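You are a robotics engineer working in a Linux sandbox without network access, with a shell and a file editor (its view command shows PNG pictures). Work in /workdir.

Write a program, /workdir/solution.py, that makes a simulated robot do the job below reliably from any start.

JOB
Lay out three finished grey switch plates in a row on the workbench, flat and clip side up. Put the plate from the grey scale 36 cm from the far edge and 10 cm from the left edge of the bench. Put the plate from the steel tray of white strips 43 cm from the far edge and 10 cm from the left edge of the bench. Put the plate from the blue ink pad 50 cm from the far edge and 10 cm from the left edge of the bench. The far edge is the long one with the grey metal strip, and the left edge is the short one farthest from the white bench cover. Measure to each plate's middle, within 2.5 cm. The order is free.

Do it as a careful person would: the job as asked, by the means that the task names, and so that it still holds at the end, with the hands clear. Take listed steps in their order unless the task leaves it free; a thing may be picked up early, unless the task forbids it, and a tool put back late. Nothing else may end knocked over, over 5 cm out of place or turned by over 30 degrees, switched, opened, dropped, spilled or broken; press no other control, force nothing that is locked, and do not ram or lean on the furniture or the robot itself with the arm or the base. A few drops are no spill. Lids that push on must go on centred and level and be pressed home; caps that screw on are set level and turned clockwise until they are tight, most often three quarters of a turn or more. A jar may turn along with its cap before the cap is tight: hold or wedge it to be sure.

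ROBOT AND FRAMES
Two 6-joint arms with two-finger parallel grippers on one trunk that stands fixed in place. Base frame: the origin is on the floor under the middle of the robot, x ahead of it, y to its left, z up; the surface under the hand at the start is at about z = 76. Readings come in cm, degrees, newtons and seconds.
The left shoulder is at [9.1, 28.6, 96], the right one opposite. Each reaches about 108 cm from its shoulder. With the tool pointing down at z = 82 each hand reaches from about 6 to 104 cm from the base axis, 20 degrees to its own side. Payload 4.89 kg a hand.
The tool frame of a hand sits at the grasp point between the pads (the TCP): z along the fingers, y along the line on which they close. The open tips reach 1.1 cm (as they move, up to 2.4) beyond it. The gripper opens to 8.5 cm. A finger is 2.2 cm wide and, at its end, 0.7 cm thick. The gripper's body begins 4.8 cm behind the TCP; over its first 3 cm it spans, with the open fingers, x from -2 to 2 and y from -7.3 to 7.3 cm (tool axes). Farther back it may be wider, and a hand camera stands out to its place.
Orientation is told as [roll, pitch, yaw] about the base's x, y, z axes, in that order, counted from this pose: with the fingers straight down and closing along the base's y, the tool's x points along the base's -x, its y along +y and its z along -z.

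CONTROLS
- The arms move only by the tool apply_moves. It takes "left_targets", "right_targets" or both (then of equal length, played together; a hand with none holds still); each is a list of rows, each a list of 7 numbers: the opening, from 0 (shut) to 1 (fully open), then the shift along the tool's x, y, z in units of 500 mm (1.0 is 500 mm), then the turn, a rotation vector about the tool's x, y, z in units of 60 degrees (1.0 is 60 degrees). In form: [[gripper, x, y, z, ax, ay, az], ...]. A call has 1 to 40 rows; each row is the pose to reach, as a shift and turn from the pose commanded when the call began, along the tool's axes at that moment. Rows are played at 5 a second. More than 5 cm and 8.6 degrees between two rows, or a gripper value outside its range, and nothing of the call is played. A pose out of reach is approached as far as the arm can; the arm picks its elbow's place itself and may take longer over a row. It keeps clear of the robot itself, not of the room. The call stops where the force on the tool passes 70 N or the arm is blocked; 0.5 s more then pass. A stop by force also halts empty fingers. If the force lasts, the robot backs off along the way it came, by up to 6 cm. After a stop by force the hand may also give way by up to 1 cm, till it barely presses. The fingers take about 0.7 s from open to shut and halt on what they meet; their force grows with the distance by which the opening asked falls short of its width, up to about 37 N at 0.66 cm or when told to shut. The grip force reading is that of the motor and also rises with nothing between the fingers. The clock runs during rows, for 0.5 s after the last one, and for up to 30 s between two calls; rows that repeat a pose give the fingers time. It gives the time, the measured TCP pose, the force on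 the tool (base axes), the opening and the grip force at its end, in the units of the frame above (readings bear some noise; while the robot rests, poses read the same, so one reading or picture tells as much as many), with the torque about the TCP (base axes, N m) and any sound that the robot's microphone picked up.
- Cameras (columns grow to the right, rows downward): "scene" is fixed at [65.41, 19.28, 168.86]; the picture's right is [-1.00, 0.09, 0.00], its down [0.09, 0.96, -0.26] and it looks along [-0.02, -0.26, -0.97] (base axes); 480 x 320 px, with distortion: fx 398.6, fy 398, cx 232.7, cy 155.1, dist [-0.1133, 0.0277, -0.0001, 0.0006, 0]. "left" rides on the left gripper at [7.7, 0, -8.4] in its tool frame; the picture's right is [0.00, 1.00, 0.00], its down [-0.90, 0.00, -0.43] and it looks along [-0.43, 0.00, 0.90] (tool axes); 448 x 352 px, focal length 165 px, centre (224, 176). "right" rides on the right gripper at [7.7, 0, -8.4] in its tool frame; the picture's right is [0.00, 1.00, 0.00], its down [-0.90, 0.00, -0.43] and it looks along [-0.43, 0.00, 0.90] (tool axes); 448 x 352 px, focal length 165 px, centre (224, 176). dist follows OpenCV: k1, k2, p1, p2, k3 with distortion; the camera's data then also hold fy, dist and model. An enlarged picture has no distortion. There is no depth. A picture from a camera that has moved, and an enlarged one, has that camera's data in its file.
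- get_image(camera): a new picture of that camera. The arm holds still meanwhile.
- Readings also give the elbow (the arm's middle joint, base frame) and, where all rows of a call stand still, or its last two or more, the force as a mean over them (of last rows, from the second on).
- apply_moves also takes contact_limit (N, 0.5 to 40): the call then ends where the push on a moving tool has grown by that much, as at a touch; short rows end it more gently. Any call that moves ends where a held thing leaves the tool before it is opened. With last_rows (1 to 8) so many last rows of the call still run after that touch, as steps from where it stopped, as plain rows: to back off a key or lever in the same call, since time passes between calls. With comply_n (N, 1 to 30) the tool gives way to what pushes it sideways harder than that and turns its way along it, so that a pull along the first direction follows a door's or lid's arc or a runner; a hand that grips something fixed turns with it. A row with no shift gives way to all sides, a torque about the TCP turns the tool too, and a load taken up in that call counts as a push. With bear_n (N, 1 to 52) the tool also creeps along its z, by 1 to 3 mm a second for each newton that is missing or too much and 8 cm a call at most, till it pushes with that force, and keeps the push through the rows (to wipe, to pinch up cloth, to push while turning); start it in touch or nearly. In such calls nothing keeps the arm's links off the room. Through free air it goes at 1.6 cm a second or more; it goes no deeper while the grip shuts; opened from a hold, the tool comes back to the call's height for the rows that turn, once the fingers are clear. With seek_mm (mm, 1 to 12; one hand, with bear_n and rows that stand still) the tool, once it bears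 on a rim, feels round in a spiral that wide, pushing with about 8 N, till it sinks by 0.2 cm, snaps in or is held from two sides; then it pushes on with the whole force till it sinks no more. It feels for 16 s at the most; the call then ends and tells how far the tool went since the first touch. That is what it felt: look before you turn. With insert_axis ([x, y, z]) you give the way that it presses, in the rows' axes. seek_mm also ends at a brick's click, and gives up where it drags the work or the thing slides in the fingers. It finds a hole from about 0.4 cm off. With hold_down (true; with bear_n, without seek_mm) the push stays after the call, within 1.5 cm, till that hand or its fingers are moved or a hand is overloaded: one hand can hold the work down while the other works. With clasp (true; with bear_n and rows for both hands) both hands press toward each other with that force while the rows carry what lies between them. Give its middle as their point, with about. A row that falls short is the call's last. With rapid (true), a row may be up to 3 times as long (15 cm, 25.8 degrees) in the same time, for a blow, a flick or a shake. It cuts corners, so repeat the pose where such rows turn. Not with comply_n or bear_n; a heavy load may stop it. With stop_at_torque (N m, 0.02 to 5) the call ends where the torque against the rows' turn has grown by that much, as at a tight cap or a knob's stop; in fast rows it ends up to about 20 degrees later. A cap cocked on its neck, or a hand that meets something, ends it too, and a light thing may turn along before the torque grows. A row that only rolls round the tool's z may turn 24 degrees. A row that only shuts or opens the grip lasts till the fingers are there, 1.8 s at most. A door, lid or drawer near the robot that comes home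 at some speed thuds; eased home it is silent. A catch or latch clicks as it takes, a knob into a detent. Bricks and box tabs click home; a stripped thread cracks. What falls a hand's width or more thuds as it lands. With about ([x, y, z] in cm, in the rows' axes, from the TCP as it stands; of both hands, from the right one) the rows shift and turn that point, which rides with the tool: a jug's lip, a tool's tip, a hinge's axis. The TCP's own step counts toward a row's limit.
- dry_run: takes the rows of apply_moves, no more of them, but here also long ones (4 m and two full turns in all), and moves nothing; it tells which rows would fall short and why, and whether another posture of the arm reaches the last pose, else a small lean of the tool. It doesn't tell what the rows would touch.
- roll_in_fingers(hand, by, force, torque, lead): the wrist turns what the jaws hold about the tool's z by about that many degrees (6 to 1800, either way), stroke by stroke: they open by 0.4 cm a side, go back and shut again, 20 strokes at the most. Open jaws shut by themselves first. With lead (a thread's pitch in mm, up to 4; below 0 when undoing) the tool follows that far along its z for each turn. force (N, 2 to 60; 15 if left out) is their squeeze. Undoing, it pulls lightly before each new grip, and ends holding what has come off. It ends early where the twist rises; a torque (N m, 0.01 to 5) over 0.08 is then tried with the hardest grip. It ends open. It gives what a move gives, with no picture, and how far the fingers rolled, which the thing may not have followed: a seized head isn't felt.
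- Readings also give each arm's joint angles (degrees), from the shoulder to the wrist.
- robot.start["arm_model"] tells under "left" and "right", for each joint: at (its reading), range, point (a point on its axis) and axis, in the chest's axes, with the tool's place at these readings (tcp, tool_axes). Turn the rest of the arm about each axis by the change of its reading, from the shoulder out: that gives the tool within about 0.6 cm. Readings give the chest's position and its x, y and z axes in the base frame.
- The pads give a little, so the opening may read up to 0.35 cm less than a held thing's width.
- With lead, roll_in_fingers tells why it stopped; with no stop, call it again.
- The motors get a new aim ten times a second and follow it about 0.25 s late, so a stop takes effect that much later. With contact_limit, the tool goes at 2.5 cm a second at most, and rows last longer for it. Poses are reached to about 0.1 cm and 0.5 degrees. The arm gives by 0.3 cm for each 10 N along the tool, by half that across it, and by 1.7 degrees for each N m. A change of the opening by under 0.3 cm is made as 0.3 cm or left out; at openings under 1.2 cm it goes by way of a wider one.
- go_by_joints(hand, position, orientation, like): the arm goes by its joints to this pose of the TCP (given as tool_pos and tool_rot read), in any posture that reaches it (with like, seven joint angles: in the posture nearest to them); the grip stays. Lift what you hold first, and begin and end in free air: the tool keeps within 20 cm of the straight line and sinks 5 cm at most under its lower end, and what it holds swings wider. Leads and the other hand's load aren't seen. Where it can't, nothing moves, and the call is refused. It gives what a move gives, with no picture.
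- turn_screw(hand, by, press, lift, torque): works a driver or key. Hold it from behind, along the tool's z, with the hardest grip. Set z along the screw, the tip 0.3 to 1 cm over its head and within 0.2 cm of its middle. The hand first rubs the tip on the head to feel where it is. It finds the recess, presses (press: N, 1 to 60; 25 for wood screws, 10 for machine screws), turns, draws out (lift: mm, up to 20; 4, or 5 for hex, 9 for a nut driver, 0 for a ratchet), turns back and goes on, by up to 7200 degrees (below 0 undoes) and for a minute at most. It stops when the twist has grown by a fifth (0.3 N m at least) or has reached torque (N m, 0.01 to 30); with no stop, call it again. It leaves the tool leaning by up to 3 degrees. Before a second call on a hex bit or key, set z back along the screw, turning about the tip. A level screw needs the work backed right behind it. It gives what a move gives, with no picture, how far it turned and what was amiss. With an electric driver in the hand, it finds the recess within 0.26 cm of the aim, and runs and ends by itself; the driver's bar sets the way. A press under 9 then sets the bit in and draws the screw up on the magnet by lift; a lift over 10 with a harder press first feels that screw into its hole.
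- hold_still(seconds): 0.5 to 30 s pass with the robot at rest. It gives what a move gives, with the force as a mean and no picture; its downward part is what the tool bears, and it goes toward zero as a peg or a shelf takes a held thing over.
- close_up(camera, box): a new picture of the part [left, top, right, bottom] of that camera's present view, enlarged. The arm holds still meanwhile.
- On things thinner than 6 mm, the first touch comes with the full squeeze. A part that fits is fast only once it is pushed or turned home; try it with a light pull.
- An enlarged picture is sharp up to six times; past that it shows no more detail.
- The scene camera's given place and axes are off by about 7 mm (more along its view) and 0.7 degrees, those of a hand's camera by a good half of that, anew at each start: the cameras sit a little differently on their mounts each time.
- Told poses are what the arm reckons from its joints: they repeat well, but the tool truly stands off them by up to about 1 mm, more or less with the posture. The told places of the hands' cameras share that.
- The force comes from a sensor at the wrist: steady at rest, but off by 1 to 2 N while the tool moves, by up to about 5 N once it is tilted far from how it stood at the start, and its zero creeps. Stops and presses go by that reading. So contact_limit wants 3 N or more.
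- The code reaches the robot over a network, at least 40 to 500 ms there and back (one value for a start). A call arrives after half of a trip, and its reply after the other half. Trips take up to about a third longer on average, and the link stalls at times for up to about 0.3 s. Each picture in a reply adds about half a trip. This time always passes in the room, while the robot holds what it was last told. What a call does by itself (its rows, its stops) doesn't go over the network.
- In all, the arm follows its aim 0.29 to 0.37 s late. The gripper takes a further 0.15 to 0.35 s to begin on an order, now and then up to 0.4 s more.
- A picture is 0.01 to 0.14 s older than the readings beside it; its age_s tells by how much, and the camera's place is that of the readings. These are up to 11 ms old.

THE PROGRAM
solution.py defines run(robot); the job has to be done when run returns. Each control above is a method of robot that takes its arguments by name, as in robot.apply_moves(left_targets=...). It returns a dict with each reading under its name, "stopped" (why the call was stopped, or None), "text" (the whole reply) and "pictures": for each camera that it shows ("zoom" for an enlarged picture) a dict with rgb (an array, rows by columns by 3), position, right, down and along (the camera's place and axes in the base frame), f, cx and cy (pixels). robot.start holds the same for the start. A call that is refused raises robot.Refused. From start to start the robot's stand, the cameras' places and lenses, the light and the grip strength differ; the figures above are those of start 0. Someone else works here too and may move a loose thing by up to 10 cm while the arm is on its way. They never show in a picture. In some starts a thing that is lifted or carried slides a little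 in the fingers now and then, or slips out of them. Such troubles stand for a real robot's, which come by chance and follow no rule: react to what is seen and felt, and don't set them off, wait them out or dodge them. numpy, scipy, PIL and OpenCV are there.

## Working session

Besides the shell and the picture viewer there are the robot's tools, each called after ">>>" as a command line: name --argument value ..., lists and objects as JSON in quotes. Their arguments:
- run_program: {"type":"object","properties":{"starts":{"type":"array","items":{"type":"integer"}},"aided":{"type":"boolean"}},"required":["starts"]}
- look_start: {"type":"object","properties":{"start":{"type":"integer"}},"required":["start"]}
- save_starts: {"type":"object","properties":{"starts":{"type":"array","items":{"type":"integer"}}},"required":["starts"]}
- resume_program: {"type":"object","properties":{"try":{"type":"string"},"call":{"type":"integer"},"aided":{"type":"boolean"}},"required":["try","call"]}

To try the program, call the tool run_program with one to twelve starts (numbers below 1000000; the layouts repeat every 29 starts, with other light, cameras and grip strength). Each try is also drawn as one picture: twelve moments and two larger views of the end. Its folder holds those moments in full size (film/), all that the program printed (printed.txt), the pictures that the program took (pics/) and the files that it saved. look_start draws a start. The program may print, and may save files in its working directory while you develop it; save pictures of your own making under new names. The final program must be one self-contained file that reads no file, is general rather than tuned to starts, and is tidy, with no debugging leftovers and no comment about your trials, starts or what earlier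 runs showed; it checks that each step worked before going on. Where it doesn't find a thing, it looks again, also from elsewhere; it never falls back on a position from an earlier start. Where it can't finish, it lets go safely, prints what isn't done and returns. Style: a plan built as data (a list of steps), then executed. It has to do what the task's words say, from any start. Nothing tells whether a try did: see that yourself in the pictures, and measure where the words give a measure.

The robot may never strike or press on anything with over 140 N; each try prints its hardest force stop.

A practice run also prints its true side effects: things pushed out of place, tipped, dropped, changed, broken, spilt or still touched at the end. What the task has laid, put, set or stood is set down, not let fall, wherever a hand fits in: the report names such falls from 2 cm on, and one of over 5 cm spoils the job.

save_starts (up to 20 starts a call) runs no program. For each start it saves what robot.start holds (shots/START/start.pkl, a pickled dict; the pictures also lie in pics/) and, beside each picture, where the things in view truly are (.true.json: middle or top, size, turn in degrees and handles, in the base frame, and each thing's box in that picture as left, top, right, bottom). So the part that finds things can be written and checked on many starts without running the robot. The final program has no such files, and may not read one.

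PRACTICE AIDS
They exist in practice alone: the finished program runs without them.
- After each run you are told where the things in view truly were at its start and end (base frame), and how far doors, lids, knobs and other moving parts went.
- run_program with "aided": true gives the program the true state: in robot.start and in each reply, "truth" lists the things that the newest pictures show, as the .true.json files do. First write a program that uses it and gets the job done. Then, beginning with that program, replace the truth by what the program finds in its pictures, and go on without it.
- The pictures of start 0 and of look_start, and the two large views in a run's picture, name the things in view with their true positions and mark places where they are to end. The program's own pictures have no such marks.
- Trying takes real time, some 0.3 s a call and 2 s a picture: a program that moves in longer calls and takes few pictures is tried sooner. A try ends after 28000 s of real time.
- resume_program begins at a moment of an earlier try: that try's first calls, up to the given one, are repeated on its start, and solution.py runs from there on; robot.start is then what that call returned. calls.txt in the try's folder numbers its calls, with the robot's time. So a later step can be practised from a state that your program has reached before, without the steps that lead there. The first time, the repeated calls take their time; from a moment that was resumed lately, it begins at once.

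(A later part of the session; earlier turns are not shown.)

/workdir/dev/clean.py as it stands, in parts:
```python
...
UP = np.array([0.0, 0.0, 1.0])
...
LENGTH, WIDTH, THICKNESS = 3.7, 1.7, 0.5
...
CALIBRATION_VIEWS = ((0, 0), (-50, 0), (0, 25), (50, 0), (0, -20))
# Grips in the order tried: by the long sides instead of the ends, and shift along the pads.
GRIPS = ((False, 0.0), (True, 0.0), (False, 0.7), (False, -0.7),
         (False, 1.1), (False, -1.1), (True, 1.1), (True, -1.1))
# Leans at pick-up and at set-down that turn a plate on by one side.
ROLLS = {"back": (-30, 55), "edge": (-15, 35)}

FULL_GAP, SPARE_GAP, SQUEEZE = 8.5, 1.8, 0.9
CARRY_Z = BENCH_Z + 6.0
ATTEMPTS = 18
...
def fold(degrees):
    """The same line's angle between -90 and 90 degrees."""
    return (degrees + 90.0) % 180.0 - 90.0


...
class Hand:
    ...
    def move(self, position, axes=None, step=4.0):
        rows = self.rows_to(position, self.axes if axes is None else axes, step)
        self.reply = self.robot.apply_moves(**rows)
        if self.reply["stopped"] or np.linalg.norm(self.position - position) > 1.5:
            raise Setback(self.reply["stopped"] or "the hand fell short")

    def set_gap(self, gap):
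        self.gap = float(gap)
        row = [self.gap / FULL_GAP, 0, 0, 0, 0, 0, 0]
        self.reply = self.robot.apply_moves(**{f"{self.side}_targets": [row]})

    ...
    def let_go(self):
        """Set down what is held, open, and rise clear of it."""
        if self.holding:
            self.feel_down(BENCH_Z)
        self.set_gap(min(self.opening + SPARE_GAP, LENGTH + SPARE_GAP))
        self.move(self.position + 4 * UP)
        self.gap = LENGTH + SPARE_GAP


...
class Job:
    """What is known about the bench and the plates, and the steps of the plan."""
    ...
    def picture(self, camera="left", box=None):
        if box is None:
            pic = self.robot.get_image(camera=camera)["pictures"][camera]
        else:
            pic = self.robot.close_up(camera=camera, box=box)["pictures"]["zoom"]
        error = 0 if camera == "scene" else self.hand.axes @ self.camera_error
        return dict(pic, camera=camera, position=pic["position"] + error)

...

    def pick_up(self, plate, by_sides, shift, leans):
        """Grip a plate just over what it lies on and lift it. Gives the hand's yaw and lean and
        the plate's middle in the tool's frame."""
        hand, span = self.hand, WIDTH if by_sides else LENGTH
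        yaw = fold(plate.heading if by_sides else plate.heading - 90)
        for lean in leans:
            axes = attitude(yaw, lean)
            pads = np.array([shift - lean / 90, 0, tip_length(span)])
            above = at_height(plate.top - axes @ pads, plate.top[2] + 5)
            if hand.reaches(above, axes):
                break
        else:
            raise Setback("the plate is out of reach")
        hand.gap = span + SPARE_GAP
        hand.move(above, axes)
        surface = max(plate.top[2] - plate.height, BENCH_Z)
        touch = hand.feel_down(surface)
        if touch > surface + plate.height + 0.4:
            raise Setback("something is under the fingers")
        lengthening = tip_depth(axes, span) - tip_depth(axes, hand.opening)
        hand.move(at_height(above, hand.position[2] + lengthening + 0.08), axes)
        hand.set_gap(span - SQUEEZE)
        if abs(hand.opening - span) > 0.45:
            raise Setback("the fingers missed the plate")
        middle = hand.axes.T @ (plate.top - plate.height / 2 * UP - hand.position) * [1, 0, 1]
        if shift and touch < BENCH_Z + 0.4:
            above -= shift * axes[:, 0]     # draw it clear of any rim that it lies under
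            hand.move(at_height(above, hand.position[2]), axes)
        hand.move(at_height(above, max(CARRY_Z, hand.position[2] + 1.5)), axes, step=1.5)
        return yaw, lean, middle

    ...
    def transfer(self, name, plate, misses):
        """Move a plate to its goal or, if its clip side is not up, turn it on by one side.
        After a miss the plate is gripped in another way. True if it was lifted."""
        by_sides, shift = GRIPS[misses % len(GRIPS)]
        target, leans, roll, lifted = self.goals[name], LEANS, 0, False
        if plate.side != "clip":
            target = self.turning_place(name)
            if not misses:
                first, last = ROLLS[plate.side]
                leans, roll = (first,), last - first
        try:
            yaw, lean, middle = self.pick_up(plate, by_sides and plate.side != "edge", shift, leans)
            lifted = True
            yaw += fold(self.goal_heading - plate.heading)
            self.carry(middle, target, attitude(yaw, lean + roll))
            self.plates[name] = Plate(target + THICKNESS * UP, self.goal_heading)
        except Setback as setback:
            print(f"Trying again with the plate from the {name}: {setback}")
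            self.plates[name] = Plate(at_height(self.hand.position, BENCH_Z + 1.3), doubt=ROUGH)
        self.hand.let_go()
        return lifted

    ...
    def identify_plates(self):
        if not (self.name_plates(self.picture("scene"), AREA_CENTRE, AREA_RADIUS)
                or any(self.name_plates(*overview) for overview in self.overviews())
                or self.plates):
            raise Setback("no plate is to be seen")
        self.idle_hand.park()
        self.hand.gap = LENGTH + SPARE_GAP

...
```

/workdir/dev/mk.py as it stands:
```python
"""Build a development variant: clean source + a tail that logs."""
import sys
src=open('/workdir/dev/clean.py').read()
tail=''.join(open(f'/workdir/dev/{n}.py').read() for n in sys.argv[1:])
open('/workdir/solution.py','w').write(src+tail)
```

View /workdir/dev/a.png

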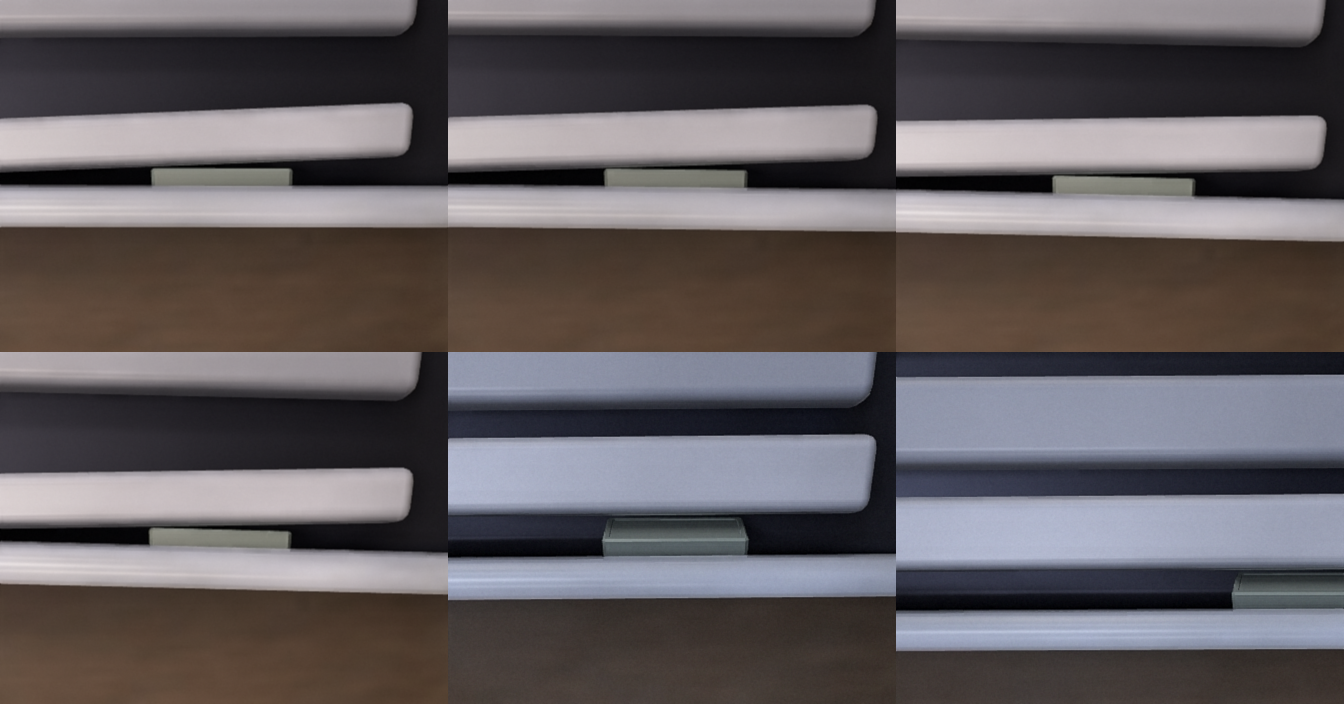

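```bash
cd /workdir && python3 - <<'E'
s=open('dev/clean.py').read()
def rep(a,b,n=1):
    global s
    assert s.count(a)==n,(a,s.count(a))
    s=s.replace(a,b)
rep('''# Grips in the order tried: by the long sides instead of the ends, and shift along the pads.
GRIPS = ((False, 0.0), (True, 0.0), (False, 0.7), (False, -0.7),
         (False, 1.1), (False, -1.1), (True, 1.1), (True, -1.1))
''','''# Grips in the order tried: what the fingers span, and how far off the pads' middle the plate is.
GRIPS = ((LENGTH, 0.0), (LENGTH, 0.7), (LENGTH, -0.7), (WIDTH, 0.0),
         (LENGTH, 1.1), (LENGTH, -1.1), (WIDTH, 1.1), (WIDTH, -1.1))
''')
rep('''FULL_GAP, SPARE_GAP, SQUEEZE = 8.5, 1.8, 0.9
''','''FULL_GAP, SQUEEZE = 8.5, 0.9
LOOSE = 1.5     # the gap of open fingers, as a multiple of what they span
''')
rep('''        self.set_gap(min(self.opening + SPARE_GAP, LENGTH + SPARE_GAP))
        self.move(self.position + 4 * UP)
        self.gap = LENGTH + SPARE_GAP
''','''        self.set_gap(LOOSE * np.clip(self.opening, WIDTH, LENGTH))
        self.move(self.position + 4 * UP)
        self.gap = LOOSE * LENGTH
''')
rep('''    def pick_up(self, plate, by_sides, shift, leans):''','''    def pick_up(self, plate, span, shift, leans):''')
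rep('''        hand, span = self.hand, WIDTH if by_sides else LENGTH
        yaw = fold(plate.heading if by_sides else plate.heading - 90)
''','''        hand, yaw = self.hand, fold(plate.heading - 90 * (span == LENGTH))
''')
rep('hand.gap = span + SPARE_GAP','hand.gap = LOOSE * span')
rep('''        if abs(hand.opening - span) > 0.45:
''','''        if not -0.4 < hand.opening - span < 0.2:
''')
rep('''        by_sides, shift = GRIPS[misses % len(GRIPS)]
''','''        grips = [grip for grip in GRIPS if plate.side != "edge" or grip[0] == LENGTH]
''')
rep('''self.pick_up(plate, by_sides and plate.side != "edge", shift, leans)''','''self.pick_up(plate, *grips[misses % len(grips)], leans)''')
rep('self.hand.gap = LENGTH + SPARE_GAP','self.hand.gap = LOOSE * LENGTH')
open('dev/clean.py','w').write(s)
E
grep -n "SPARE" dev/clean.py; grep -h "pick_up.* -> " runs/0{09,11,12}*/notes.txt | grep -o "o=[0-9.]*" | sort | uniq -c; grep -h "pick_up.*True.* -> " runs/0{09,11,12}*/notes.txt | cut -c1-170; python3 dev/mk.py drops trace
```

```text
      1 o=0.78
      1 o=1.63
      4 o=1.64
      1 o=1.65
      2 o=1.67
     50 o=3.67
      3 o=3.68
     17 o=3.69
     23 o=3.72
      2 o=3.73
137.3 pick_up(P([67.26, -3.58, 77.76],87,clip),True,0.00,(0,-8,-16,-24,-32,-40)) -> (87.00,0,[-0.06, 0.0, 2.56]) @[67.23, -3.57, 82.02] [-0.1, -0.3, 87.2] o=1.65 F=[-0.1,
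141.0 pick_up(P([61.59, 12.87, 76.48],150,back),True,0.00,(0,-8,-16,-24,-32,-40)) -> (-29.90,0,[-0.02, -0.0, 2.26]) @[61.52, 12.85, 82.02] [-0.1, -0.1, -29.8] o=1.64 F=[-
166.1 pick_up(P([53.93, 9.64, 76.42],39,back),True,0.00,(0,-8,-16,-24,-32,-40)) -> (38.66,0,[0.02, 0.0, 2.32]) @[53.9, 9.67, 82.01] [0.0, 0.1, 38.7] o=1.64 F=[-0.1, -0.4,
432.2 pick_up(P([66.43, 4.66, 76.68],89,clip),True,0.00,(0,-8,-16,-24,-32,-40)) -> (89.00,0,[-0.01, 0.0, 2.06]) @[66.38, 4.71, 82.02] [0.0, -0.1, 89.3] o=1.64 F=[0.3, -0.
151.3 pick_up(P([49.44, 8.58, 77.97],86,clip),True,0.00,(0,-8,-16,-24,-32,-40)) -> (86.00,0,[-0.0, -0.0, 2.47]) @[49.45, 8.59, 81.93] [-0.1, 0.3, 85.3] o=0.78 F=[-0.6, -0
504.5 pick_up(P([67.22, 4.69, 76.51],120,clip),True,0.00,(0,-8,-16,-24,-32,-40)) -> (-60.00,0,[-0.13, 0.0, 2.31]) @[67.22, 4.65, 81.94] [-0.2, 0.0, -60.0] o=1.67 F=[-0.7,
171.0 pick_up(P([54.77, 10.67, 76.51],180,back),True,0.00,(0,-8,-16,-24,-32,-40)) -> (0.00,0,[-0.01, -0.0, 2.22]) @[54.72, 10.74, 82.0] [0.2, 0.0, 0.0] o=1.67 F=[0.2, -0.
272.1 pick_up(P([65.83, 6.21, 76.51],117,back),True,0.00,(0,-8,-16,-24,-32,-40)) -> (-63.43,0,[0.03, -0.0, 2.21]) @[65.78, 6.3, 81.97] [-0.1, -0.1, -63.3] o=1.64 F=[0.3, 
211.7 pick_up(P([67.18, 4.17, 76.41],88,clip),True,0.00,(0,-8,-16,-24,-32,-40)) -> (88.00,0,[0.0, 0.0, 2.36]) @[67.18, 4.17, 81.98] [0.3, 0.1, 88.2] o=1.63 F=[-0.4, -0.1,
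```

```bash
cd /workdir && grep -H "pick_up.*back" runs/0{09,11,12}*/notes.txt | cut -c6-190
```

```text
009_start9/notes.txt:141.0 pick_up(P([61.59, 12.87, 76.48],150,back),True,0.00,(0,-8,-16,-24,-32,-40)) -> (-29.90,0,[-0.02, -0.0, 2.26]) @[61.52, 12.85, 82.02] [-0.1, -0.1, -29.8] o=1.6
009_start9/notes.txt:169.2 pick_up(P([60.02, 15.09, 76.44],90,back),False,0.00,(-30)) -> (0.00,-30,[0.41, 0.0, 2.51]) @[59.15, 15.04, 82.01] [-0.2, -30.0, 0.3] o=3.67 F=[-0.3, -0.2, -0.
011_start3/notes.txt:pick_up(P([53.96, 9.64, 76.42],39,back),False,0.00,(-30)) !! something is under the fingers
011_start3/notes.txt:166.1 pick_up(P([53.93, 9.64, 76.42],39,back),True,0.00,(0,-8,-16,-24,-32,-40)) -> (38.66,0,[0.02, 0.0, 2.32]) @[53.9, 9.67, 82.01] [0.0, 0.1, 38.7] o=1.64 F=[-0.1,
011_start3/notes.txt:191.4 pick_up(P([59.9, 14.88, 76.42],90,back),False,0.00,(-30)) -> (0.00,-30,[0.49, -0.0, 2.5]) @[59.0, 14.87, 81.99] [-0.2, -29.8, 0.1] o=3.67 F=[0.2, -0.5, -0.6] 
011_start6/notes.txt:144.2 pick_up(P([53.47, 8.62, 76.49],88,back),False,0.00,(-30)) -> (-2.44,-30,[0.46, -0.0, 2.51]) @[52.62, 8.64, 82.01] [-0.3, -29.6, -2.3] o=3.67 F=[1.2, -0.9, -0.
012_start1/notes.txt:175.3 pick_up(P([55.34, 9.69, 76.46],90,back),False,0.00,(-30)) -> (0.00,-30,[0.41, -0.0, 2.45]) @[54.43, 9.74, 82.08] [0.1, -30.1, -0.1] o=3.69 F=[0.0, -0.2, -1.2]
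012_start3/notes.txt:pick_up(P([54.75, 10.66, 76.51],1,back),False,0.00,(-30)) !! something is under the fingers
012_start3/notes.txt:171.0 pick_up(P([54.77, 10.67, 76.51],180,back),True,0.00,(0,-8,-16,-24,-32,-40)) -> (0.00,0,[-0.01, -0.0, 2.22]) @[54.72, 10.74, 82.0] [0.2, 0.0, 0.0] o=1.67 F=[0.
012_start3/notes.txt:pick_up(P([65.83, 6.2, 76.51],117,back),False,0.00,(-30)) !! the fingers missed the plate
012_start3/notes.txt:272.1 pick_up(P([65.83, 6.21, 76.51],117,back),True,0.00,(0,-8,-16,-24,-32,-40)) -> (-63.43,0,[0.03, -0.0, 2.21]) @[65.78, 6.3, 81.97] [-0.1, -0.1, -63.3] o=1.64 F=
012_start3/notes.txt:297.2 pick_up(P([60.15, 14.9, 76.52],90,back),False,0.00,(-30)) -> (0.00,-30,[0.31, 0.0, 2.45]) @[59.32, 14.88, 82.01] [-0.1, -30.1, -0.1] o=3.67 F=[0.2, -0.9, -1.0
012_start4/notes.txt:106.6 pick_up(P([70.96, 9.34, 76.51],70,back),False,0.00,(-30)) -> (-19.80,-30,[0.45, -0.0, 2.46]) @[70.11, 9.65, 82.01] [0.0, -30.1, -19.8] o=3.67 F=[-1.1, -1.1, 0
```

>>> run_program --starts '[0,7,8,9,10,11]'

```text
start 0: the program ran to its end; ended at 931 s after 1197 calls; force stops 0; side effects: done tipped; steel tray was pushed out of place; picture: runs/013_start0/film.png
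truly, at the start (base frame, cm): assembled switch plate middle [91.2, 10.0, 78.0], turned 90.0 degrees; workbench top [80.0, -73.0, 76.0], turned 90.0 degrees; assembled switch plate middle [69.6, -3.0, 77.6], turned 90.0 degrees; assembled switch plate middle [41.0, 5.0, 77.8], turned 90.0 degrees; white plastic strip middle [48.8, 2.8, 77.0], turned 180.0 degrees; ink pad middle [66.0, -3.0, 76.8], turned 90.0 degrees; white plastic strip middle [46.4, 2.5, 77.0], turned 180.0 degrees; fitted contact clip middle [69.6, -2.4, 77.7], turned 90.0 degrees; white plastic strip middle [44.0, 2.8, 77.0], turned 180.0 degrees; white plastic strip middle [41.6, 2.5, 77.0], turned 180.0 degrees; white plastic strip middle [39.2, 2.8, 77.0], turned 180.0 degrees; fitted contact clip middle [41.0, 5.6, 77.9], turned 90.0 degrees; steel tray middle [41.0, 5.0, 77.2], turned 180.0 degrees; white plastic strip middle [36.8, 2.5, 77.0], turned 180.0 degrees; white plastic strip middle [34.4, 2.8, 77.0], turned 180.0 degrees; metal scoop middle [40.0, -45.0, 78.1], turned 90.0 degrees
truly, at the end (base frame, cm): assembled switch plate middle [73.7, 14.8, 76.2], turned 91.0 degrees; assembled switch plate middle [59.0, 14.7, 78.1], turned 90.0 degrees; assembled switch plate middle [59.8, 14.7, 77.2], turned 90.0 degrees; fitted contact clip middle [73.7, 15.4, 76.3], turned 91.0 degrees; fitted contact clip middle [59.0, 15.3, 78.2], turned 90.0 degrees; fitted contact clip middle [59.8, 15.3, 77.2], turned 90.0 degrees; metal scoop middle [40.0, -45.0, 78.1], turned 90.0 degrees; hand brush middle [37.5, -70.4, 79.9], turned 90.0 degrees; white plastic strip middle [57.1, 4.4, 77.0], turned 174.0 degrees; ink pad middle [66.3, -3.1, 76.8], turned 89.0 degrees; white plastic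 strip middle [54.7, 4.4, 77.0], turned 174.0 degrees; digital scale middle [93.0, 10.0, 76.9], turned 90.0 degrees; white plastic strip middle [52.3, 4.9, 77.0], turned 174.0 degrees; steel tray middle [49.7, 7.5, 77.2], turned 174.0 degrees; white plastic strip middle [49.9, 4.9, 77.0], turned 174.0 degrees; white plastic strip middle [47.5, 5.5, 77.0], turned 174.0 degrees
truly, parts that move: digital scale tare button slides from 0 (shut) to 2 (open) mm: -0 at the start, -0 to -0 on the way, -0 at the end; pliers handle turns from 0 (shut) to 17 (open) degrees: 0 at the start, 0 to 0 on the way, 0 at the end
DROP scale [-9.   2.5  0. ]
Trying again with the plate from the scale: forced
DROP tray [8.7 3.7 0. ]
Trying again with the plate from the tray: forced
Trying again with the plate from the tray: the fingers missed the plate
Trying again with the plate from the tray: the fingers missed the plate
Trying again with the plate from the tray: the fingers missed the plate
Trying again with the plate from the tray: the fingers missed the plate
Trying again with the plate from the tray: the fingers missed the plate
Trying again with the plate from the tray: the fingers missed the plate
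Trying again with the plate from the tray: the fingers missed the plate
Trying again with the plate from the tray: the fingers missed the plate
Trying again with the plate from the tray: the fingers missed the plate
Trying again with the plate from the tray: the fingers missed the plate
Trying again with the plate from the tray: the fingers missed the plate
Trying again with the plate from the tray: the fingers missed the plate
Trying again with the plate from the tray: the fingers missed the plate
Trying again with the plate from the tray: the fingers missed the plate
Trying again with the plate from the tray: the fingers missed the plate
Trying again with the plate from the tray: the fingers missed the plate
Not done: lay the plate from the tray (it would not come to lie in its place)
DROP ink pad [-2.5  6.1  0. ]
Trying again with the plate from the ink pad: forced
Trying again with the plate from the ink pad: something is under the fingers
Trying again with the plate from the ink pad: something is under the fingers
Trying again with the plate from the ink pad: something is under the fingers
Not done: lay the plate from the ink pad (the plate is nowhere to be seen)
Not done: check the row (not in its place: the plate from the tray and the ink pad)
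cal [0.03, 0.09, -0.63] goals ([73.83, 14.78, 76.0],[66.83, 14.73, 76.0],[59.83, 14.69, 76.0]) 90.375

start 7: the program ran to its end; ended at 258 s after 226 calls; force stops 0; side effects: strip tipped; strip was pushed out of place; picture: runs/013_start7/film.png
truly, at the start (base frame, cm): assembled switch plate middle [86.2, 5.0, 78.0], turned 90.0 degrees; workbench top [75.0, -78.0, 76.0], turned 90.0 degrees; assembled switch plate middle [64.6, -8.0, 77.6], turned 90.0 degrees; assembled switch plate middle [36.0, 0.0, 77.8], turned 90.0 degrees; fitted contact clip middle [64.6, -7.4, 77.7], turned 90.0 degrees; ink pad middle [61.0, -8.0, 76.8], turned 90.0 degrees; white plastic strip middle [43.8, -2.2, 77.0], turned 180.0 degrees; white plastic strip middle [41.4, -2.5, 77.0], turned 180.0 degrees; white plastic strip middle [39.0, -2.2, 77.0], turned 180.0 degrees; white plastic strip middle [36.6, -2.5, 77.0], turned 180.0 degrees; fitted contact clip middle [36.0, 0.6, 77.9], turned 90.0 degrees; white plastic strip middle [34.2, -2.2, 77.0], turned 180.0 degrees; steel tray middle [36.0, 0.0, 77.2], turned 180.0 degrees; white plastic strip middle [31.8, -2.5, 77.0], turned 180.0 degrees; white plastic strip middle [29.4, -2.2, 77.0], turned 180.0 degrees; fitted contact clip middle [86.2, 5.6, 78.1], turned 90.0 degrees
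truly, at the end (base frame, cm): assembled switch plate middle [69.0, 9.8, 76.2], turned 90.0 degrees; assembled switch plate middle [54.9, 10.0, 76.2], turned 90.0 degrees; assembled switch plate middle [61.8, 10.0, 76.2], turned 89.0 degrees; fitted contact clip middle [61.9, 10.6, 76.3], turned 89.0 degrees; fitted contact clip middle [54.9, 10.6, 76.3], turned 90.0 degrees; ink pad middle [61.0, -8.1, 76.8], turned 90.0 degrees; metal scoop middle [35.0, -50.0, 78.1], turned 90.0 degrees; digital scale middle [88.0, 5.0, 76.9], turned 90.0 degrees; white plastic strip middle [45.3, -2.3, 77.2], turned -50.0 degrees; hand brush middle [32.5, -75.4, 79.9], turned 90.0 degrees; white plastic strip middle [41.8, -2.9, 77.0], turned -176.0 degrees; digital scale tare button middle [96.6, 10.5, 77.9], slid to -0.0 (shut 0.0, open 0.2); white plastic strip middle [39.3, -2.7, 77.0], turned -176.0 degrees; steel clip dish middle [58.0, -72.5, 76.5], turned 94.0 degrees; white plastic strip middle [37.0, -3.2, 77.0], turned -176.0 degrees; steel tray middle [36.3, -0.7, 77.2], turned -176.0 degrees
truly, parts that move: digital scale tare button slides from 0 (shut) to 2 (open) mm: -0 at the start, -0 to -0 on the way, -0 at the end
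DROP scale [-8.8  2.5  0. ]
Trying again with the plate from the scale: forced
DROP tray [9.8 3.7 0. ]
Trying again with the plate from the tray: forced
DROP ink pad [-2.5  6.4  0. ]
Trying again with the plate from the ink pad: forced
Trying again with the plate from the ink pad: something is under the fingers
Trying again with the plate from the ink pad: something is under the fingers
Trying again with the plate from the ink pad: something is under the fingers
cal [-0.17, -0.32, 0.09] goals ([68.87, 9.9, 76.0],[61.87, 9.92, 76.0],[54.87, 9.93, 76.0]) 89.875

start 8: the program ran to its end; ended at 417 s after 357 calls; force stops 0; side effects: none; picture: runs/013_start8/film.png
truly, at the start (base frame, cm): assembled switch plate middle [91.2, 5.0, 78.0], turned 90.0 degrees; workbench top [80.0, -78.0, 76.0], turned 90.0 degrees; assembled switch plate middle [69.6, -8.0, 77.6], turned 90.0 degrees; assembled switch plate middle [41.0, 0.0, 77.8], turned 90.0 degrees; fitted contact clip middle [69.6, -7.4, 77.7], turned 90.0 degrees; ink pad middle [66.0, -8.0, 76.8], turned 90.0 degrees; red plastic bag middle [87.9, -32.2, 77.4]; small parts tin middle [94.5, -29.9, 76.7], turned 148.0 degrees; white plastic strip middle [48.8, -2.2, 77.0], turned 180.0 degrees; pliers handle middle [96.0, -37.8, 76.6], turned to 0.0 degrees (shut 0.0, open 17.0); white plastic strip middle [46.4, -2.5, 77.0], turned 180.0 degrees; white plastic strip middle [44.0, -2.2, 77.0], turned 180.0 degrees; bag of contact clips middle [87.6, -51.1, 76.5]; white plastic strip middle [41.6, -2.5, 77.0], turned 180.0 degrees; metal scoop middle [40.0, -50.0, 78.1], turned 90.0 degrees; white plastic strip middle [39.2, -2.2, 77.0], turned 180.0 degrees
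truly, at the end (base frame, cm): assembled switch plate middle [73.9, 9.9, 76.2], turned 90.0 degrees; assembled switch plate middle [60.4, 9.9, 76.2], turned -99.0 degrees; assembled switch plate middle [66.9, 10.0, 76.2], turned 89.0 degrees; fitted contact clip middle [73.9, 10.5, 76.3], turned 90.0 degrees; fitted contact clip middle [66.9, 10.6, 76.3], turned 89.0 degrees; fitted contact clip middle [60.3, 9.3, 76.3], turned -99.0 degrees; metal scoop middle [40.0, -50.0, 78.1], turned 90.0 degrees; ink pad middle [66.0, -8.1, 76.8], turned 90.0 degrees; digital scale middle [93.0, 5.0, 76.9], turned 90.0 degrees; hand brush middle [37.5, -75.4, 79.9], turned 90.0 degrees; white plastic strip middle [48.8, -2.2, 77.0], turned 180.0 degrees; white plastic strip middle [46.4, -2.5, 77.0], turned 180.0 degrees; digital scale tare button middle [101.6, 10.5, 77.9], slid to -0.0 (shut 0.0, open 0.2); white plastic strip middle [44.0, -2.2, 77.0], turned 180.0 degrees; white plastic strip middle [41.6, -2.5, 77.0], turned 180.0 degrees; steel tray middle [41.0, 0.0, 77.2], turned 180.0 degrees
truly, parts that move: pliers handle turns from 0 (shut) to 17 (open) degrees: 0 at the start, 0 to 0 on the way, 0 at the end; digital scale tare button slides from 0 (shut) to 2 (open) mm: -0 at the start, -0 to -0 on the way, -0 at the end
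DROP scale [-9.7  2.5  0. ]
Trying again with the plate from the scale: forced
Trying again with the plate from the scale: the fingers missed the plate
Trying again with the plate from the scale: the fingers missed the plate
DROP tray [9.2 3.7 0. ]
Trying again with the plate from the tray: forced
Trying again with the plate from the tray: the fingers missed the plate
Trying again with the plate from the tray: the fingers missed the plate
Trying again with the plate from the tray: the fingers missed the plate
Trying again with the plate from the tray: the fingers missed the plate
Trying again with the plate from the tray: the fingers missed the plate
DROP ink pad [-2.5  6.   0. ]
Trying again with the plate from the ink pad: forced
cal [-0.37, -0.2, 0.37] goals ([73.92, 9.87, 76.0],[66.92, 9.94, 76.0],[59.92, 10.02, 76.0]) 89.375

start 9: the program ran to its end; ended at 361 s after 250 calls; force stops 0; side effects: none; picture: runs/013_start9/film.png
truly, at the start (base frame, cm): assembled switch plate middle [91.2, 10.0, 78.0], turned 90.0 degrees; workbench top [80.0, -73.0, 76.0], turned 90.0 degrees; assembled switch plate middle [69.6, -3.0, 77.6], turned 90.0 degrees; assembled switch plate middle [41.0, 5.0, 77.8], turned 90.0 degrees; white plastic strip middle [48.8, 2.8, 77.0], turned 180.0 degrees; white plastic strip middle [46.4, 2.5, 77.0], turned 180.0 degrees; ink pad middle [66.0, -3.0, 76.8], turned 90.0 degrees; white plastic strip middle [44.0, 2.8, 77.0], turned 180.0 degrees; white plastic strip middle [41.6, 2.5, 77.0], turned 180.0 degrees; white plastic strip middle [39.2, 2.8, 77.0], turned 180.0 degrees; fitted contact clip middle [41.0, 5.6, 77.9], turned 90.0 degrees; white plastic strip middle [36.8, 2.5, 77.0], turned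 180.0 degrees; steel tray middle [41.0, 5.0, 77.2], turned 180.0 degrees; metal scoop middle [40.0, -45.0, 78.1], turned 90.0 degrees; white plastic strip middle [34.4, 2.8, 77.0], turned 180.0 degrees; fitted contact clip middle [91.2, 10.6, 78.1], turned 90.0 degrees
truly, at the end (base frame, cm): assembled switch plate middle [73.9, 14.9, 76.2], turned 90.0 degrees; assembled switch plate middle [59.8, 15.0, 76.2], turned 90.0 degrees; assembled switch plate middle [66.9, 14.9, 76.2], turned 90.0 degrees; fitted contact clip middle [73.9, 15.5, 76.3], turned 90.0 degrees; fitted contact clip middle [66.9, 15.5, 76.3], turned 90.0 degrees; fitted contact clip middle [59.8, 15.6, 76.3], turned 90.0 degrees; metal scoop middle [40.0, -45.0, 78.1], turned 90.0 degrees; ink pad middle [66.1, -3.0, 76.8], turned 90.0 degrees; hand brush middle [37.5, -70.4, 79.9], turned 90.0 degrees; digital scale middle [93.0, 10.0, 76.9], turned 90.0 degrees; white plastic strip middle [48.8, 2.8, 77.0], turned -180.0 degrees; white plastic strip middle [46.4, 2.5, 77.0], turned -180.0 degrees; digital scale tare button middle [101.6, 15.5, 77.9], slid to -0.0 (shut 0.0, open 0.2); white plastic strip middle [44.0, 2.8, 77.0], turned -180.0 degrees; steel clip dish middle [63.0, -67.5, 76.5], turned 94.0 degrees; white plastic strip middle [41.6, 2.5, 77.0], turned -180.0 degrees
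truly, parts that move: digital scale tare button slides from 0 (shut) to 2 (open) mm: -0 at the start, -0 to -0 on the way, -0 at the end
DROP scale [-10.    2.5   0. ]
Trying again with the plate from the scale: forced
DROP tray [10.1  3.7  0. ]
Trying again with the plate from the tray: forced
Trying again with the plate from the tray: something is under the fingers
DROP ink pad [-2.5  4.7  0. ]
Trying again with the plate from the ink pad: forced
cal [-0.31, 0.09, -0.22] goals ([73.85, 14.94, 76.0],[66.85, 14.97, 76.0],[59.85, 15.0, 76.0]) 89.75

start 10: the program ran to its end; ended at 776 s after 1137 calls; force stops 0; side effects: done tipped; done tipped; steel tray was pushed out of place; picture: runs/013_start10/film.png
truly, at the start (base frame, cm): assembled switch plate middle [86.2, 5.0, 78.0], turned 90.0 degrees; workbench top [75.0, -78.0, 76.0], turned 90.0 degrees; assembled switch plate middle [64.6, -8.0, 77.6], turned 90.0 degrees; assembled switch plate middle [36.0, 0.0, 77.8], turned 90.0 degrees; fitted contact clip middle [64.6, -7.4, 77.7], turned 90.0 degrees; ink pad middle [61.0, -8.0, 76.8], turned 90.0 degrees; red plastic bag middle [82.9, -32.1, 77.4]; small parts tin middle [89.5, -29.8, 76.7], turned 148.0 degrees; digital scale middle [88.0, 5.0, 76.9], turned 90.0 degrees; white plastic strip middle [43.8, -2.2, 77.0], turned -180.0 degrees; white plastic strip middle [41.4, -2.5, 77.0], turned -180.0 degrees; plastic sprue middle [96.8, -29.1, 76.2], turned 172.0 degrees; pliers handle middle [91.0, -37.8, 76.6], turned to 0.0 degrees (shut 0.0, open 17.0); plastic sprue middle [96.6, -32.0, 76.2], turned -177.0 degrees; plastic sprue middle [97.8, -30.5, 76.3], turned 169.0 degrees; white plastic strip middle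 [39.0, -2.2, 77.0], turned -180.0 degrees
truly, at the end (base frame, cm): assembled switch plate middle [69.0, 9.8, 76.2], turned 90.0 degrees; workbench top [75.0, -78.0, 76.0], turned 90.0 degrees; assembled switch plate middle [54.6, 10.0, 78.3], turned -92.0 degrees; assembled switch plate middle [55.0, 10.1, 77.2], turned 89.0 degrees; fitted contact clip middle [69.0, 10.4, 76.3], turned 90.0 degrees; fitted contact clip middle [54.6, 9.3, 78.3], turned -92.0 degrees; metal scoop middle [35.0, -50.0, 78.1], turned 90.0 degrees; white plastic strip middle [52.7, 0.5, 77.0], turned 177.0 degrees; ink pad middle [61.8, -8.1, 76.8], turned 87.0 degrees; white plastic strip middle [50.4, 0.4, 77.0], turned 176.0 degrees; white plastic strip middle [48.0, 0.9, 77.0], turned 176.0 degrees; digital scale middle [88.0, 5.0, 76.9], turned 90.0 degrees; white plastic strip middle [45.6, 0.7, 77.0], turned 176.0 degrees; hand brush middle [32.5, -75.4, 79.9], turned 90.0 degrees; steel tray middle [45.2, 3.3, 77.2], turned 176.0 degrees; white plastic strip middle [43.2, 1.2, 77.0], turned 176.0 degrees
truly, parts that move: pliers handle turns from 0 (shut) to 17 (open) degrees: 0 at the start, 0 to 0 on the way, 0 at the end; digital scale tare button slides from 0 (shut) to 2 (open) mm: -0 at the start, -0 to -0 on the way, -0 at the end
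DROP scale [-9.2  2.5  0. ]
Trying again with the plate from the scale: forced
DROP tray [9.5 3.7 0. ]
Trying again with the plate from the tray: forced
Trying again with the plate from the tray: the fingers missed the plate
Trying again with the plate from the tray: the fingers missed the plate
Trying again with the plate from the tray: the fingers missed the plate
Trying again with the plate from the tray: the fingers missed the plate
Trying again with the plate from the tray: the fingers missed the plate
Trying again with the plate from the tray: the fingers missed the plate
Trying again with the plate from the tray: the fingers missed the plate
Trying again with the plate from the tray: the fingers missed the plate
Trying again with the plate from the tray: the fingers missed the plate
Trying again with the plate from the tray: the fingers missed the plate
Trying again with the plate from the tray: the fingers missed the plate
Trying again with the plate from the tray: the fingers missed the plate
Trying again with the plate from the tray: the fingers missed the plate
Trying again with the plate from the tray: the fingers missed the plate
Not done: lay the plate from the tray (it would not come to lie in its place)
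DROP ink pad [-2.5  6.4  0. ]
Trying again with the plate from the ink pad: forced
Not done: lay the plate from the ink pad (the plate is nowhere to be seen)
Not done: check the row (not in its place: the plate from the tray and the ink pad)
cal [0.43, -0.16, -0.1] goals ([68.9, 9.87, 76.0],[61.9, 9.93, 76.0],[54.9, 9.99, 76.0]) 89.5

start 11: the program ran to its end; ended at 294 s after 228 calls; force stops 0; side effects: none; picture: runs/013_start11/film.png
truly, at the start (base frame, cm): assembled switch plate middle [91.2, 5.0, 78.0], turned 90.0 degrees; workbench top [80.0, -78.0, 76.0], turned 90.0 degrees; assembled switch plate middle [69.6, -8.0, 77.6], turned 90.0 degrees; assembled switch plate middle [41.0, 0.0, 77.8], turned 90.0 degrees; ink pad middle [66.0, -8.0, 76.8], turned 90.0 degrees; red plastic bag middle [87.9, -32.2, 77.4]; white plastic strip middle [48.8, -2.2, 77.0], turned 180.0 degrees; fitted contact clip middle [41.0, 0.6, 77.9], turned 90.0 degrees; white plastic strip middle [46.4, -2.5, 77.0], turned 180.0 degrees; metal scoop middle [40.0, -50.0, 78.1], turned 90.0 degrees; small parts tin middle [94.5, -29.9, 76.7], turned 148.0 degrees; steel tray middle [41.0, 0.0, 77.2], turned 180.0 degrees; white plastic strip middle [44.0, -2.2, 77.0], turned 180.0 degrees; white plastic strip middle [41.6, -2.5, 77.0], turned 180.0 degrees; white plastic strip middle [39.2, -2.2, 77.0], turned 180.0 degrees; pliers handle middle [96.0, -37.8, 76.6], turned to 0.0 degrees (shut 0.0, open 17.0)
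truly, at the end (base frame, cm): assembled switch plate middle [74.2, 10.0, 76.2], turned 90.0 degrees; workbench top [80.0, -78.0, 76.0], turned 90.0 degrees; assembled switch plate middle [60.1, 10.0, 76.2], turned 89.0 degrees; assembled switch plate middle [67.1, 10.0, 76.2], turned 90.0 degrees; fitted contact clip middle [74.2, 10.6, 76.3], turned 90.0 degrees; fitted contact clip middle [67.1, 10.6, 76.3], turned 90.0 degrees; fitted contact clip middle [60.1, 10.6, 76.3], turned 89.0 degrees; metal scoop middle [40.0, -50.0, 78.1], turned 90.0 degrees; ink pad middle [66.1, -8.0, 76.8], turned 90.0 degrees; digital scale middle [93.0, 5.0, 76.9], turned 90.0 degrees; hand brush middle [37.5, -75.4, 79.9], turned 90.0 degrees; white plastic strip middle [48.8, -2.2, 77.0], turned 180.0 degrees; white plastic strip middle [46.4, -2.5, 77.0], turned 180.0 degrees; white plastic strip middle [44.0, -2.2, 77.0], turned 180.0 degrees; white plastic strip middle [41.6, -2.5, 77.0], turned 180.0 degrees; steel tray middle [41.0, 0.0, 77.2], turned 180.0 degrees
truly, parts that move: pliers handle turns from 0 (shut) to 17 (open) degrees: 0 at the start, 0 to 0 on the way, 0 at the end; digital scale tare button slides from 0 (shut) to 2 (open) mm: -0 at the start, -0 to -0 on the way, -0 at the end
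DROP scale [-10.    2.5   0. ]
Trying again with the plate from the scale: forced
DROP tray [9.3 3.7 0. ]
Trying again with the plate from the tray: forced
Trying again with the plate from the tray: the fingers missed the plate
Trying again with the plate from the tray: the fingers missed the plate
DROP ink pad [-2.5  5.3  0. ]
Trying again with the plate from the ink pad: forced
cal [-0.16, 0.07, -0.25] goals ([74.18, 9.91, 76.0],[67.18, 9.92, 76.0],[60.18, 9.94, 76.0]) 89.875
```

```bash
cd /workdir; cat > dev/att.py <<'E'
import sys,re
run,name=sys.argv[1],sys.argv[2]
L=open(f'/workdir/runs/{run}/notes.txt').read().split('\n')
cur=None;out=[];buf=''
for l in L:
    m=re.search(r'locate\((.*?)[,)].*-> (P\(.*?\)) @',l)
    if m: cur=m[1]; buf=l.split()[0]+' '+m[2]
    if cur!=name: continue
    m=re.search(r'feel_down\((.*?)\) -> (\S+) @(\[.*?\]) (\[.*?\])',l)
    if m: buf+=f' | touch {m[2]} @{m[3]} rot{m[4]}'
    m=re.search(r'set_gap\((.*?)\).* o=(\S+)',l)
    if m: buf+=f' | gap {m[1]}>{m[2]}'
    m=re.search(r'pick_up\(P\(.*?\),(.*?),(.*?),.*?(->|!! (.*))',l)
    if m: buf+=f' | [{m[1]},{m[2]}] {(m[4] or "LIFT")[:15]}'
    if 'transfer(' in l: out.append(buf)
print('\n'.join(out[:int(sys.argv[3]) if len(sys.argv)>3 else 99]))
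E
for s in 0 10 7 8; do echo == $s; python3 dev/att.py 013_start$s tray 10 | tail -n +2; done
```

```text
== 0
119.6 P([50.53, 8.64, 78.21],90,edge) | touch 78.08 @[50.08, 8.67, 80.33] rot[0.0, -14.9, -0.3] | gap 2.80>2.79 | [3.70,0.00] the fingers mis | gap 4.19>4.19
139.3 P([50.57, 8.62, 78.24],90,edge) | touch 78.37 @[51.26, 8.63, 80.39] rot[-0.1, 0.3, 0.1] | gap 2.80>2.79 | [3.70,0.70] the fingers mis | gap 4.19>4.19
158.8 P([50.55, 8.65, 78.18],90,edge) | touch 78.39 @[49.88, 8.63, 80.41] rot[0.2, 0.2, -0.4] | gap 2.80>2.79 | [3.70,-0.70] the fingers mis | gap 4.19>4.19
178.6 P([50.54, 8.48, 78.25],90,edge) | touch 78.40 @[51.61, 8.5, 80.41] rot[-0.3, 0.1, 0.3] | gap 2.80>2.79 | [3.70,1.10] the fingers mis | gap 4.19>4.19
198.4 P([50.55, 8.47, 78.24],90,edge) | touch 77.57 @[49.51, 8.44, 79.59] rot[0.1, 0.2, -0.1] | gap 2.80>3.69 | [3.70,-1.10] LIFT | touch 77.68 @[58.72, 14.66, 80.0] rot[0.0, -0.1, 0.5] | gap 5.54>5.61
224.2 P([59.9, 14.61, 78.12],90,edge) | touch 78.14 @[59.56, 14.68, 80.37] rot[-0.2, -14.6, 0.0] | gap 2.80>2.79 | [3.70,0.00] the fingers mis | gap 4.19>4.19
243.9 P([59.92, 14.61, 78.17],90,edge) | touch 78.38 @[60.62, 14.59, 80.39] rot[0.0, 0.1, -0.1] | gap 2.80>2.79 | [3.70,0.70] the fingers mis | gap 4.19>4.19
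268.9 P([59.9, 14.59, 78.16],90,edge) | touch 78.37 @[59.19, 14.58, 80.39] rot[-0.1, 0.0, -0.1] | gap 2.80>2.79 | [3.70,-0.70] the fingers mis | gap 4.19>4.19
288.7 P([59.91, 14.62, 78.17],90,edge) | touch 78.38 @[60.97, 14.52, 80.4] rot[-0.1, -0.1, 0.4] | gap 2.80>2.79 | [3.70,1.10] the fingers mis | gap 4.19>4.19
== 10
106.5 P([45.37, 3.71, 78.25],90,edge) | touch 78.02 @[44.91, 3.63, 80.27] rot[-0.2, -14.7, 0.2] | gap 2.80>2.81 | [3.70,0.00] the fingers mis | gap 4.21>4.21
124.3 P([45.39, 3.74, 78.16],90,edge) | touch 78.36 @[46.11, 3.64, 80.37] rot[0.0, 0.1, 0.2] | gap 2.80>2.81 | [3.70,0.70] the fingers mis | gap 4.21>4.21
141.7 P([45.41, 3.73, 78.18],90,edge) | touch 78.35 @[44.74, 3.71, 80.36] rot[-0.1, -0.1, -0.3] | gap 2.80>2.81 | [3.70,-0.70] the fingers mis | gap 4.21>4.21
159.2 P([45.4, 3.72, 78.13],90,edge) | touch 78.35 @[46.45, 3.69, 80.36] rot[0.2, 0.1, -0.3] | gap 2.80>2.81 | [3.70,1.10] the fingers mis | gap 4.21>4.21
176.5 P([45.43, 3.72, 78.13],90,edge) | touch 77.56 @[44.36, 3.71, 79.57] rot[0.3, 0.0, 0.2] | gap 2.80>3.67 | [3.70,-1.10] LIFT | touch 77.65 @[53.7, 10.01, 79.98] rot[-0.1, -0.4, -0.4] | gap 5.50>5.47
200.7 P([54.94, 10.01, 78.1],90,edge) | touch 78.05 @[54.49, 10.0, 80.31] rot[0.0, -15.3, 0.2] | gap 2.80>2.81 | [3.70,0.00] the fingers mis | gap 4.21>4.21
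220.9 P([54.82, 10.04, 78.22],90,edge) | touch 78.35 @[55.53, 10.03, 80.37] rot[-0.3, 0.2, 0.2] | gap 2.80>2.81 | [3.70,0.70] the fingers mis | gap 4.21>4.21
238.2 P([54.92, 10.0, 78.18],90,edge) | touch 78.35 @[54.26, 10.02, 80.36] rot[0.0, -0.1, -0.3] | gap 2.80>2.81 | [3.70,-0.70] the fingers mis | gap 4.21>4.21
256.3 P([54.92, 10.05, 78.18],90,edge) | touch 78.32 @[56.04, 10.04, 80.33] rot[0.0, 0.0, 0.2] | gap 2.80>2.81 | [3.70,1.10] the fingers mis | gap 4.21>4.21
== 7
125.0 P([45.73, 3.5, 79.02],58,clip) | touch 77.56 @[45.76, 3.49, 79.6] rot[0.0, 0.3, -32.2] | gap 2.80>3.72 | [3.70,0.00] LIFT | touch 76.00 @[61.85, 9.96, 78.32] rot[-0.1, 0.2, -0.2] | gap 5.55>5.55
== 8
216.5 P([49.83, 3.92, 78.5],63,clip) | touch 78.32 @[49.82, 3.96, 80.36] rot[0.2, 0.2, -27.3] | gap 2.80>2.79 | [3.70,0.00] the fingers mis | gap 4.19>4.2
233.6 P([49.28, 3.75, 78.1],67,clip) | touch 78.33 @[49.98, 3.44, 80.35] rot[0.2, 0.2, -22.6] | gap 2.80>2.79 | [3.70,0.70] the fingers mis | gap 4.19>4.2
251.3 P([49.27, 3.76, 78.13],68,clip) | touch 78.33 @[48.61, 4.04, 80.35] rot[0.0, 0.1, -21.7] | gap 2.80>2.79 | [3.70,-0.70] the fingers mis | gap 4.19>4.2
269.4 P([49.31, 3.75, 78.14],67,clip) | touch 78.31 @[49.29, 3.75, 80.75] rot[0.1, 0.1, 66.8] | gap 0.80>0.84 | [1.70,0.00] the fingers mis | gap 2.55>2.53
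290.0 P([49.29, 3.76, 78.09],67,clip) | touch 78.33 @[50.29, 3.24, 80.37] rot[0.1, -0.2, -23.0] | gap 2.80>2.84 | [3.70,1.10] the fingers mis | gap 4.26>4.25
308.5 P([49.25, 3.76, 78.07],68,clip) | touch 77.54 @[48.27, 4.19, 79.57] rot[-0.2, 0.0, -22.3] | gap 2.80>3.67 | [3.70,-1.10] LIFT | touch 76.04 @[65.81, 9.98, 78.36] rot[-0.2, -0.1, -0.8] | gap 5.50>5.48
```

```bash
cd /workdir && for s in 0 10; do grep -B4 -A3 -m1 "pick_up.*-1.10.* -> " runs/013_start$s/notes.txt | sed 's/pick_up(.*) -> /pick_up /' | cut -c1-150; echo; done; python3 - <<'E'
import glob,re,numpy as np
D=[]
for f in glob.glob('/workdir/runs/01[123]*/notes.txt'):
    L=open(f).read().split('\n')
    for i,l in enumerate(L):
        if 'pick_up' in l and ' -> ' in l:
            F=lambda s:np.array(eval(re.search(r'F=(\[.*?\])',s)[1]))
            j=max(k for k in range(i) if 'feel_down' in L[k])
            D.append((np.round(F(l)-F(L[j-1]),1),f.split('/')[3]))
A=np.array([d[0] for d in D]); print(len(A),A.std(0)); print(sorted(D,key=lambda d:d[0][2])[:6])
E
```

```text
206.4 feel_down(76.54) -> 77.57 @[49.51, 8.44, 79.59] [0.1, 0.2, -0.1] o=5.61 F=[-0.6, -0.7, 0.5] stopped in row 2 (left hand): the force on the too
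207.6 move([49.45, 8.47, 79.97],M) -> None @[49.47, 8.46, 79.91] [0.1, -0.3, 0.4] o=5.61 F=[-0.1, -0.4, -0.2] 
209.8 set_gap(2.80) -> None @[49.48, 8.43, 80.02] [0.1, -0.3, 0.4] o=3.69 F=[-0.2, -0.4, 0.1] 
211.2 move([49.45, 8.47, 82.0],M) -> None @[49.44, 8.56, 81.95] [0.1, 0.1, -0.3] o=3.69 F=[-0.8, -0.3, -0.8] 
211.2 pick_up (0.00,0,[-1.06, 0.0, 2.64]) @[49.44, 8.56, 81.95] [0.1, 0.1, -0.3] o=3.69 F=[-0.8, -0.3, -0.8] 
213.2 move([58.77, 14.68, 81.95],M) -> None @[58.74, 14.68, 81.96] [0.0, -0.1, 0.5] o=3.69 F=[0.0, -0.5, -0.6] 
217.1 feel_down(76.00) -> 77.68 @[58.72, 14.66, 80.0] [0.0, -0.1, 0.5] o=3.69 F=[-0.4, -0.9, 0.6] stopped in row 2 (left hand): the force on the too
218.7 set_gap(5.54) -> None @[58.72, 14.66, 80.0] [0.0, -0.1, 0.5] o=5.61 F=[-0.5, -0.3, -0.2] 

183.8 feel_down(76.43) -> 77.56 @[44.36, 3.71, 79.57] [0.3, 0.0, 0.2] o=5.62 F=[0.4, 0.4, -0.1] stopped in row 2 (left hand): the force on the too
184.9 move([44.33, 3.72, 79.96],M) -> None @[44.26, 3.75, 79.99] [-0.2, 0.1, -0.3] o=5.62 F=[0.2, 0.3, -0.3] 
187.0 set_gap(2.80) -> None @[44.26, 3.74, 80.01] [-0.2, 0.1, -0.3] o=3.67 F=[0.1, 0.2, -0.2] 
188.3 move([44.33, 3.72, 82.0],M) -> None @[44.36, 3.7, 81.98] [0.3, 0.0, 0.2] o=3.67 F=[0.1, -0.4, -0.7] 
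188.3 pick_up (0.00,0,[-1.18, -0.0, 2.73]) @[44.36, 3.7, 81.98] [0.3, 0.0, 0.2] o=3.67 F=[0.1, -0.4, -0.7] 
190.3 move([53.72, 10.0, 81.98],M) -> None @[53.72, 10.03, 81.94] [-0.1, -0.4, -0.4] o=3.67 F=[0.6, -0.6, -0.5] 
194.1 feel_down(76.00) -> 77.65 @[53.7, 10.01, 79.98] [-0.1, -0.4, -0.4] o=3.67 F=[1.0, 0.0, 0.3] stopped in row 2 (left hand): the force on the too
195.4 set_gap(5.50) -> None @[53.7, 10.01, 79.98] [-0.1, -0.4, -0.4] o=5.47 F=[0.9, -0.3, -0.5] 

122 [0.46863818 0.41009582 0.42002499]
[(array([-0.6,  0.1, -1.7]), '013_start10'), (array([-0.3, -0.2, -1.4]), '011_start4'), (array([-0.6,  0.3, -1.4]), '012_start0'), (array([ 0.2,  0. , -1.3]), '011_start6'), (array([ 0.7, -0.5, -1.3]), '011_start0'), (array([ 0.3,  0.2, -1.2]), '011_start3')]
```

```bash
cd /workdir && awk '$2>205 && $2<214' runs/013_start0/calls.txt; echo; awk '$2>182 && $2<191' runs/013_start10/calls.txt; cat > dev/exp.py <<'E'


def run(robot):
    job = Job(robot); h = job.hand; h.gap = 2.8
    print(h.position, h.opening)
    p = h.position
    for k,d in enumerate(([-0.55,0,0],[-0.55,0,2.0],[-0.55,0,2.5])):
        h.move(p + d, step=1.5); print(h.position, h.opening, h.reply['left_ft_force'])
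        job.picture('left',[150,110,298,226])
E
python3 dev/mk.py exp
```

```text
214 205.2 s apply_moves
215 206.4 s apply_moves
216 207.6 s apply_moves
217 209.8 s apply_moves
218 211.2 s apply_moves
219 213.2 s apply_moves

211 182.7 s apply_moves
212 183.8 s apply_moves
213 184.9 s apply_moves
214 187.0 s apply_moves
215 188.3 s apply_moves
216 190.3 s apply_moves
```

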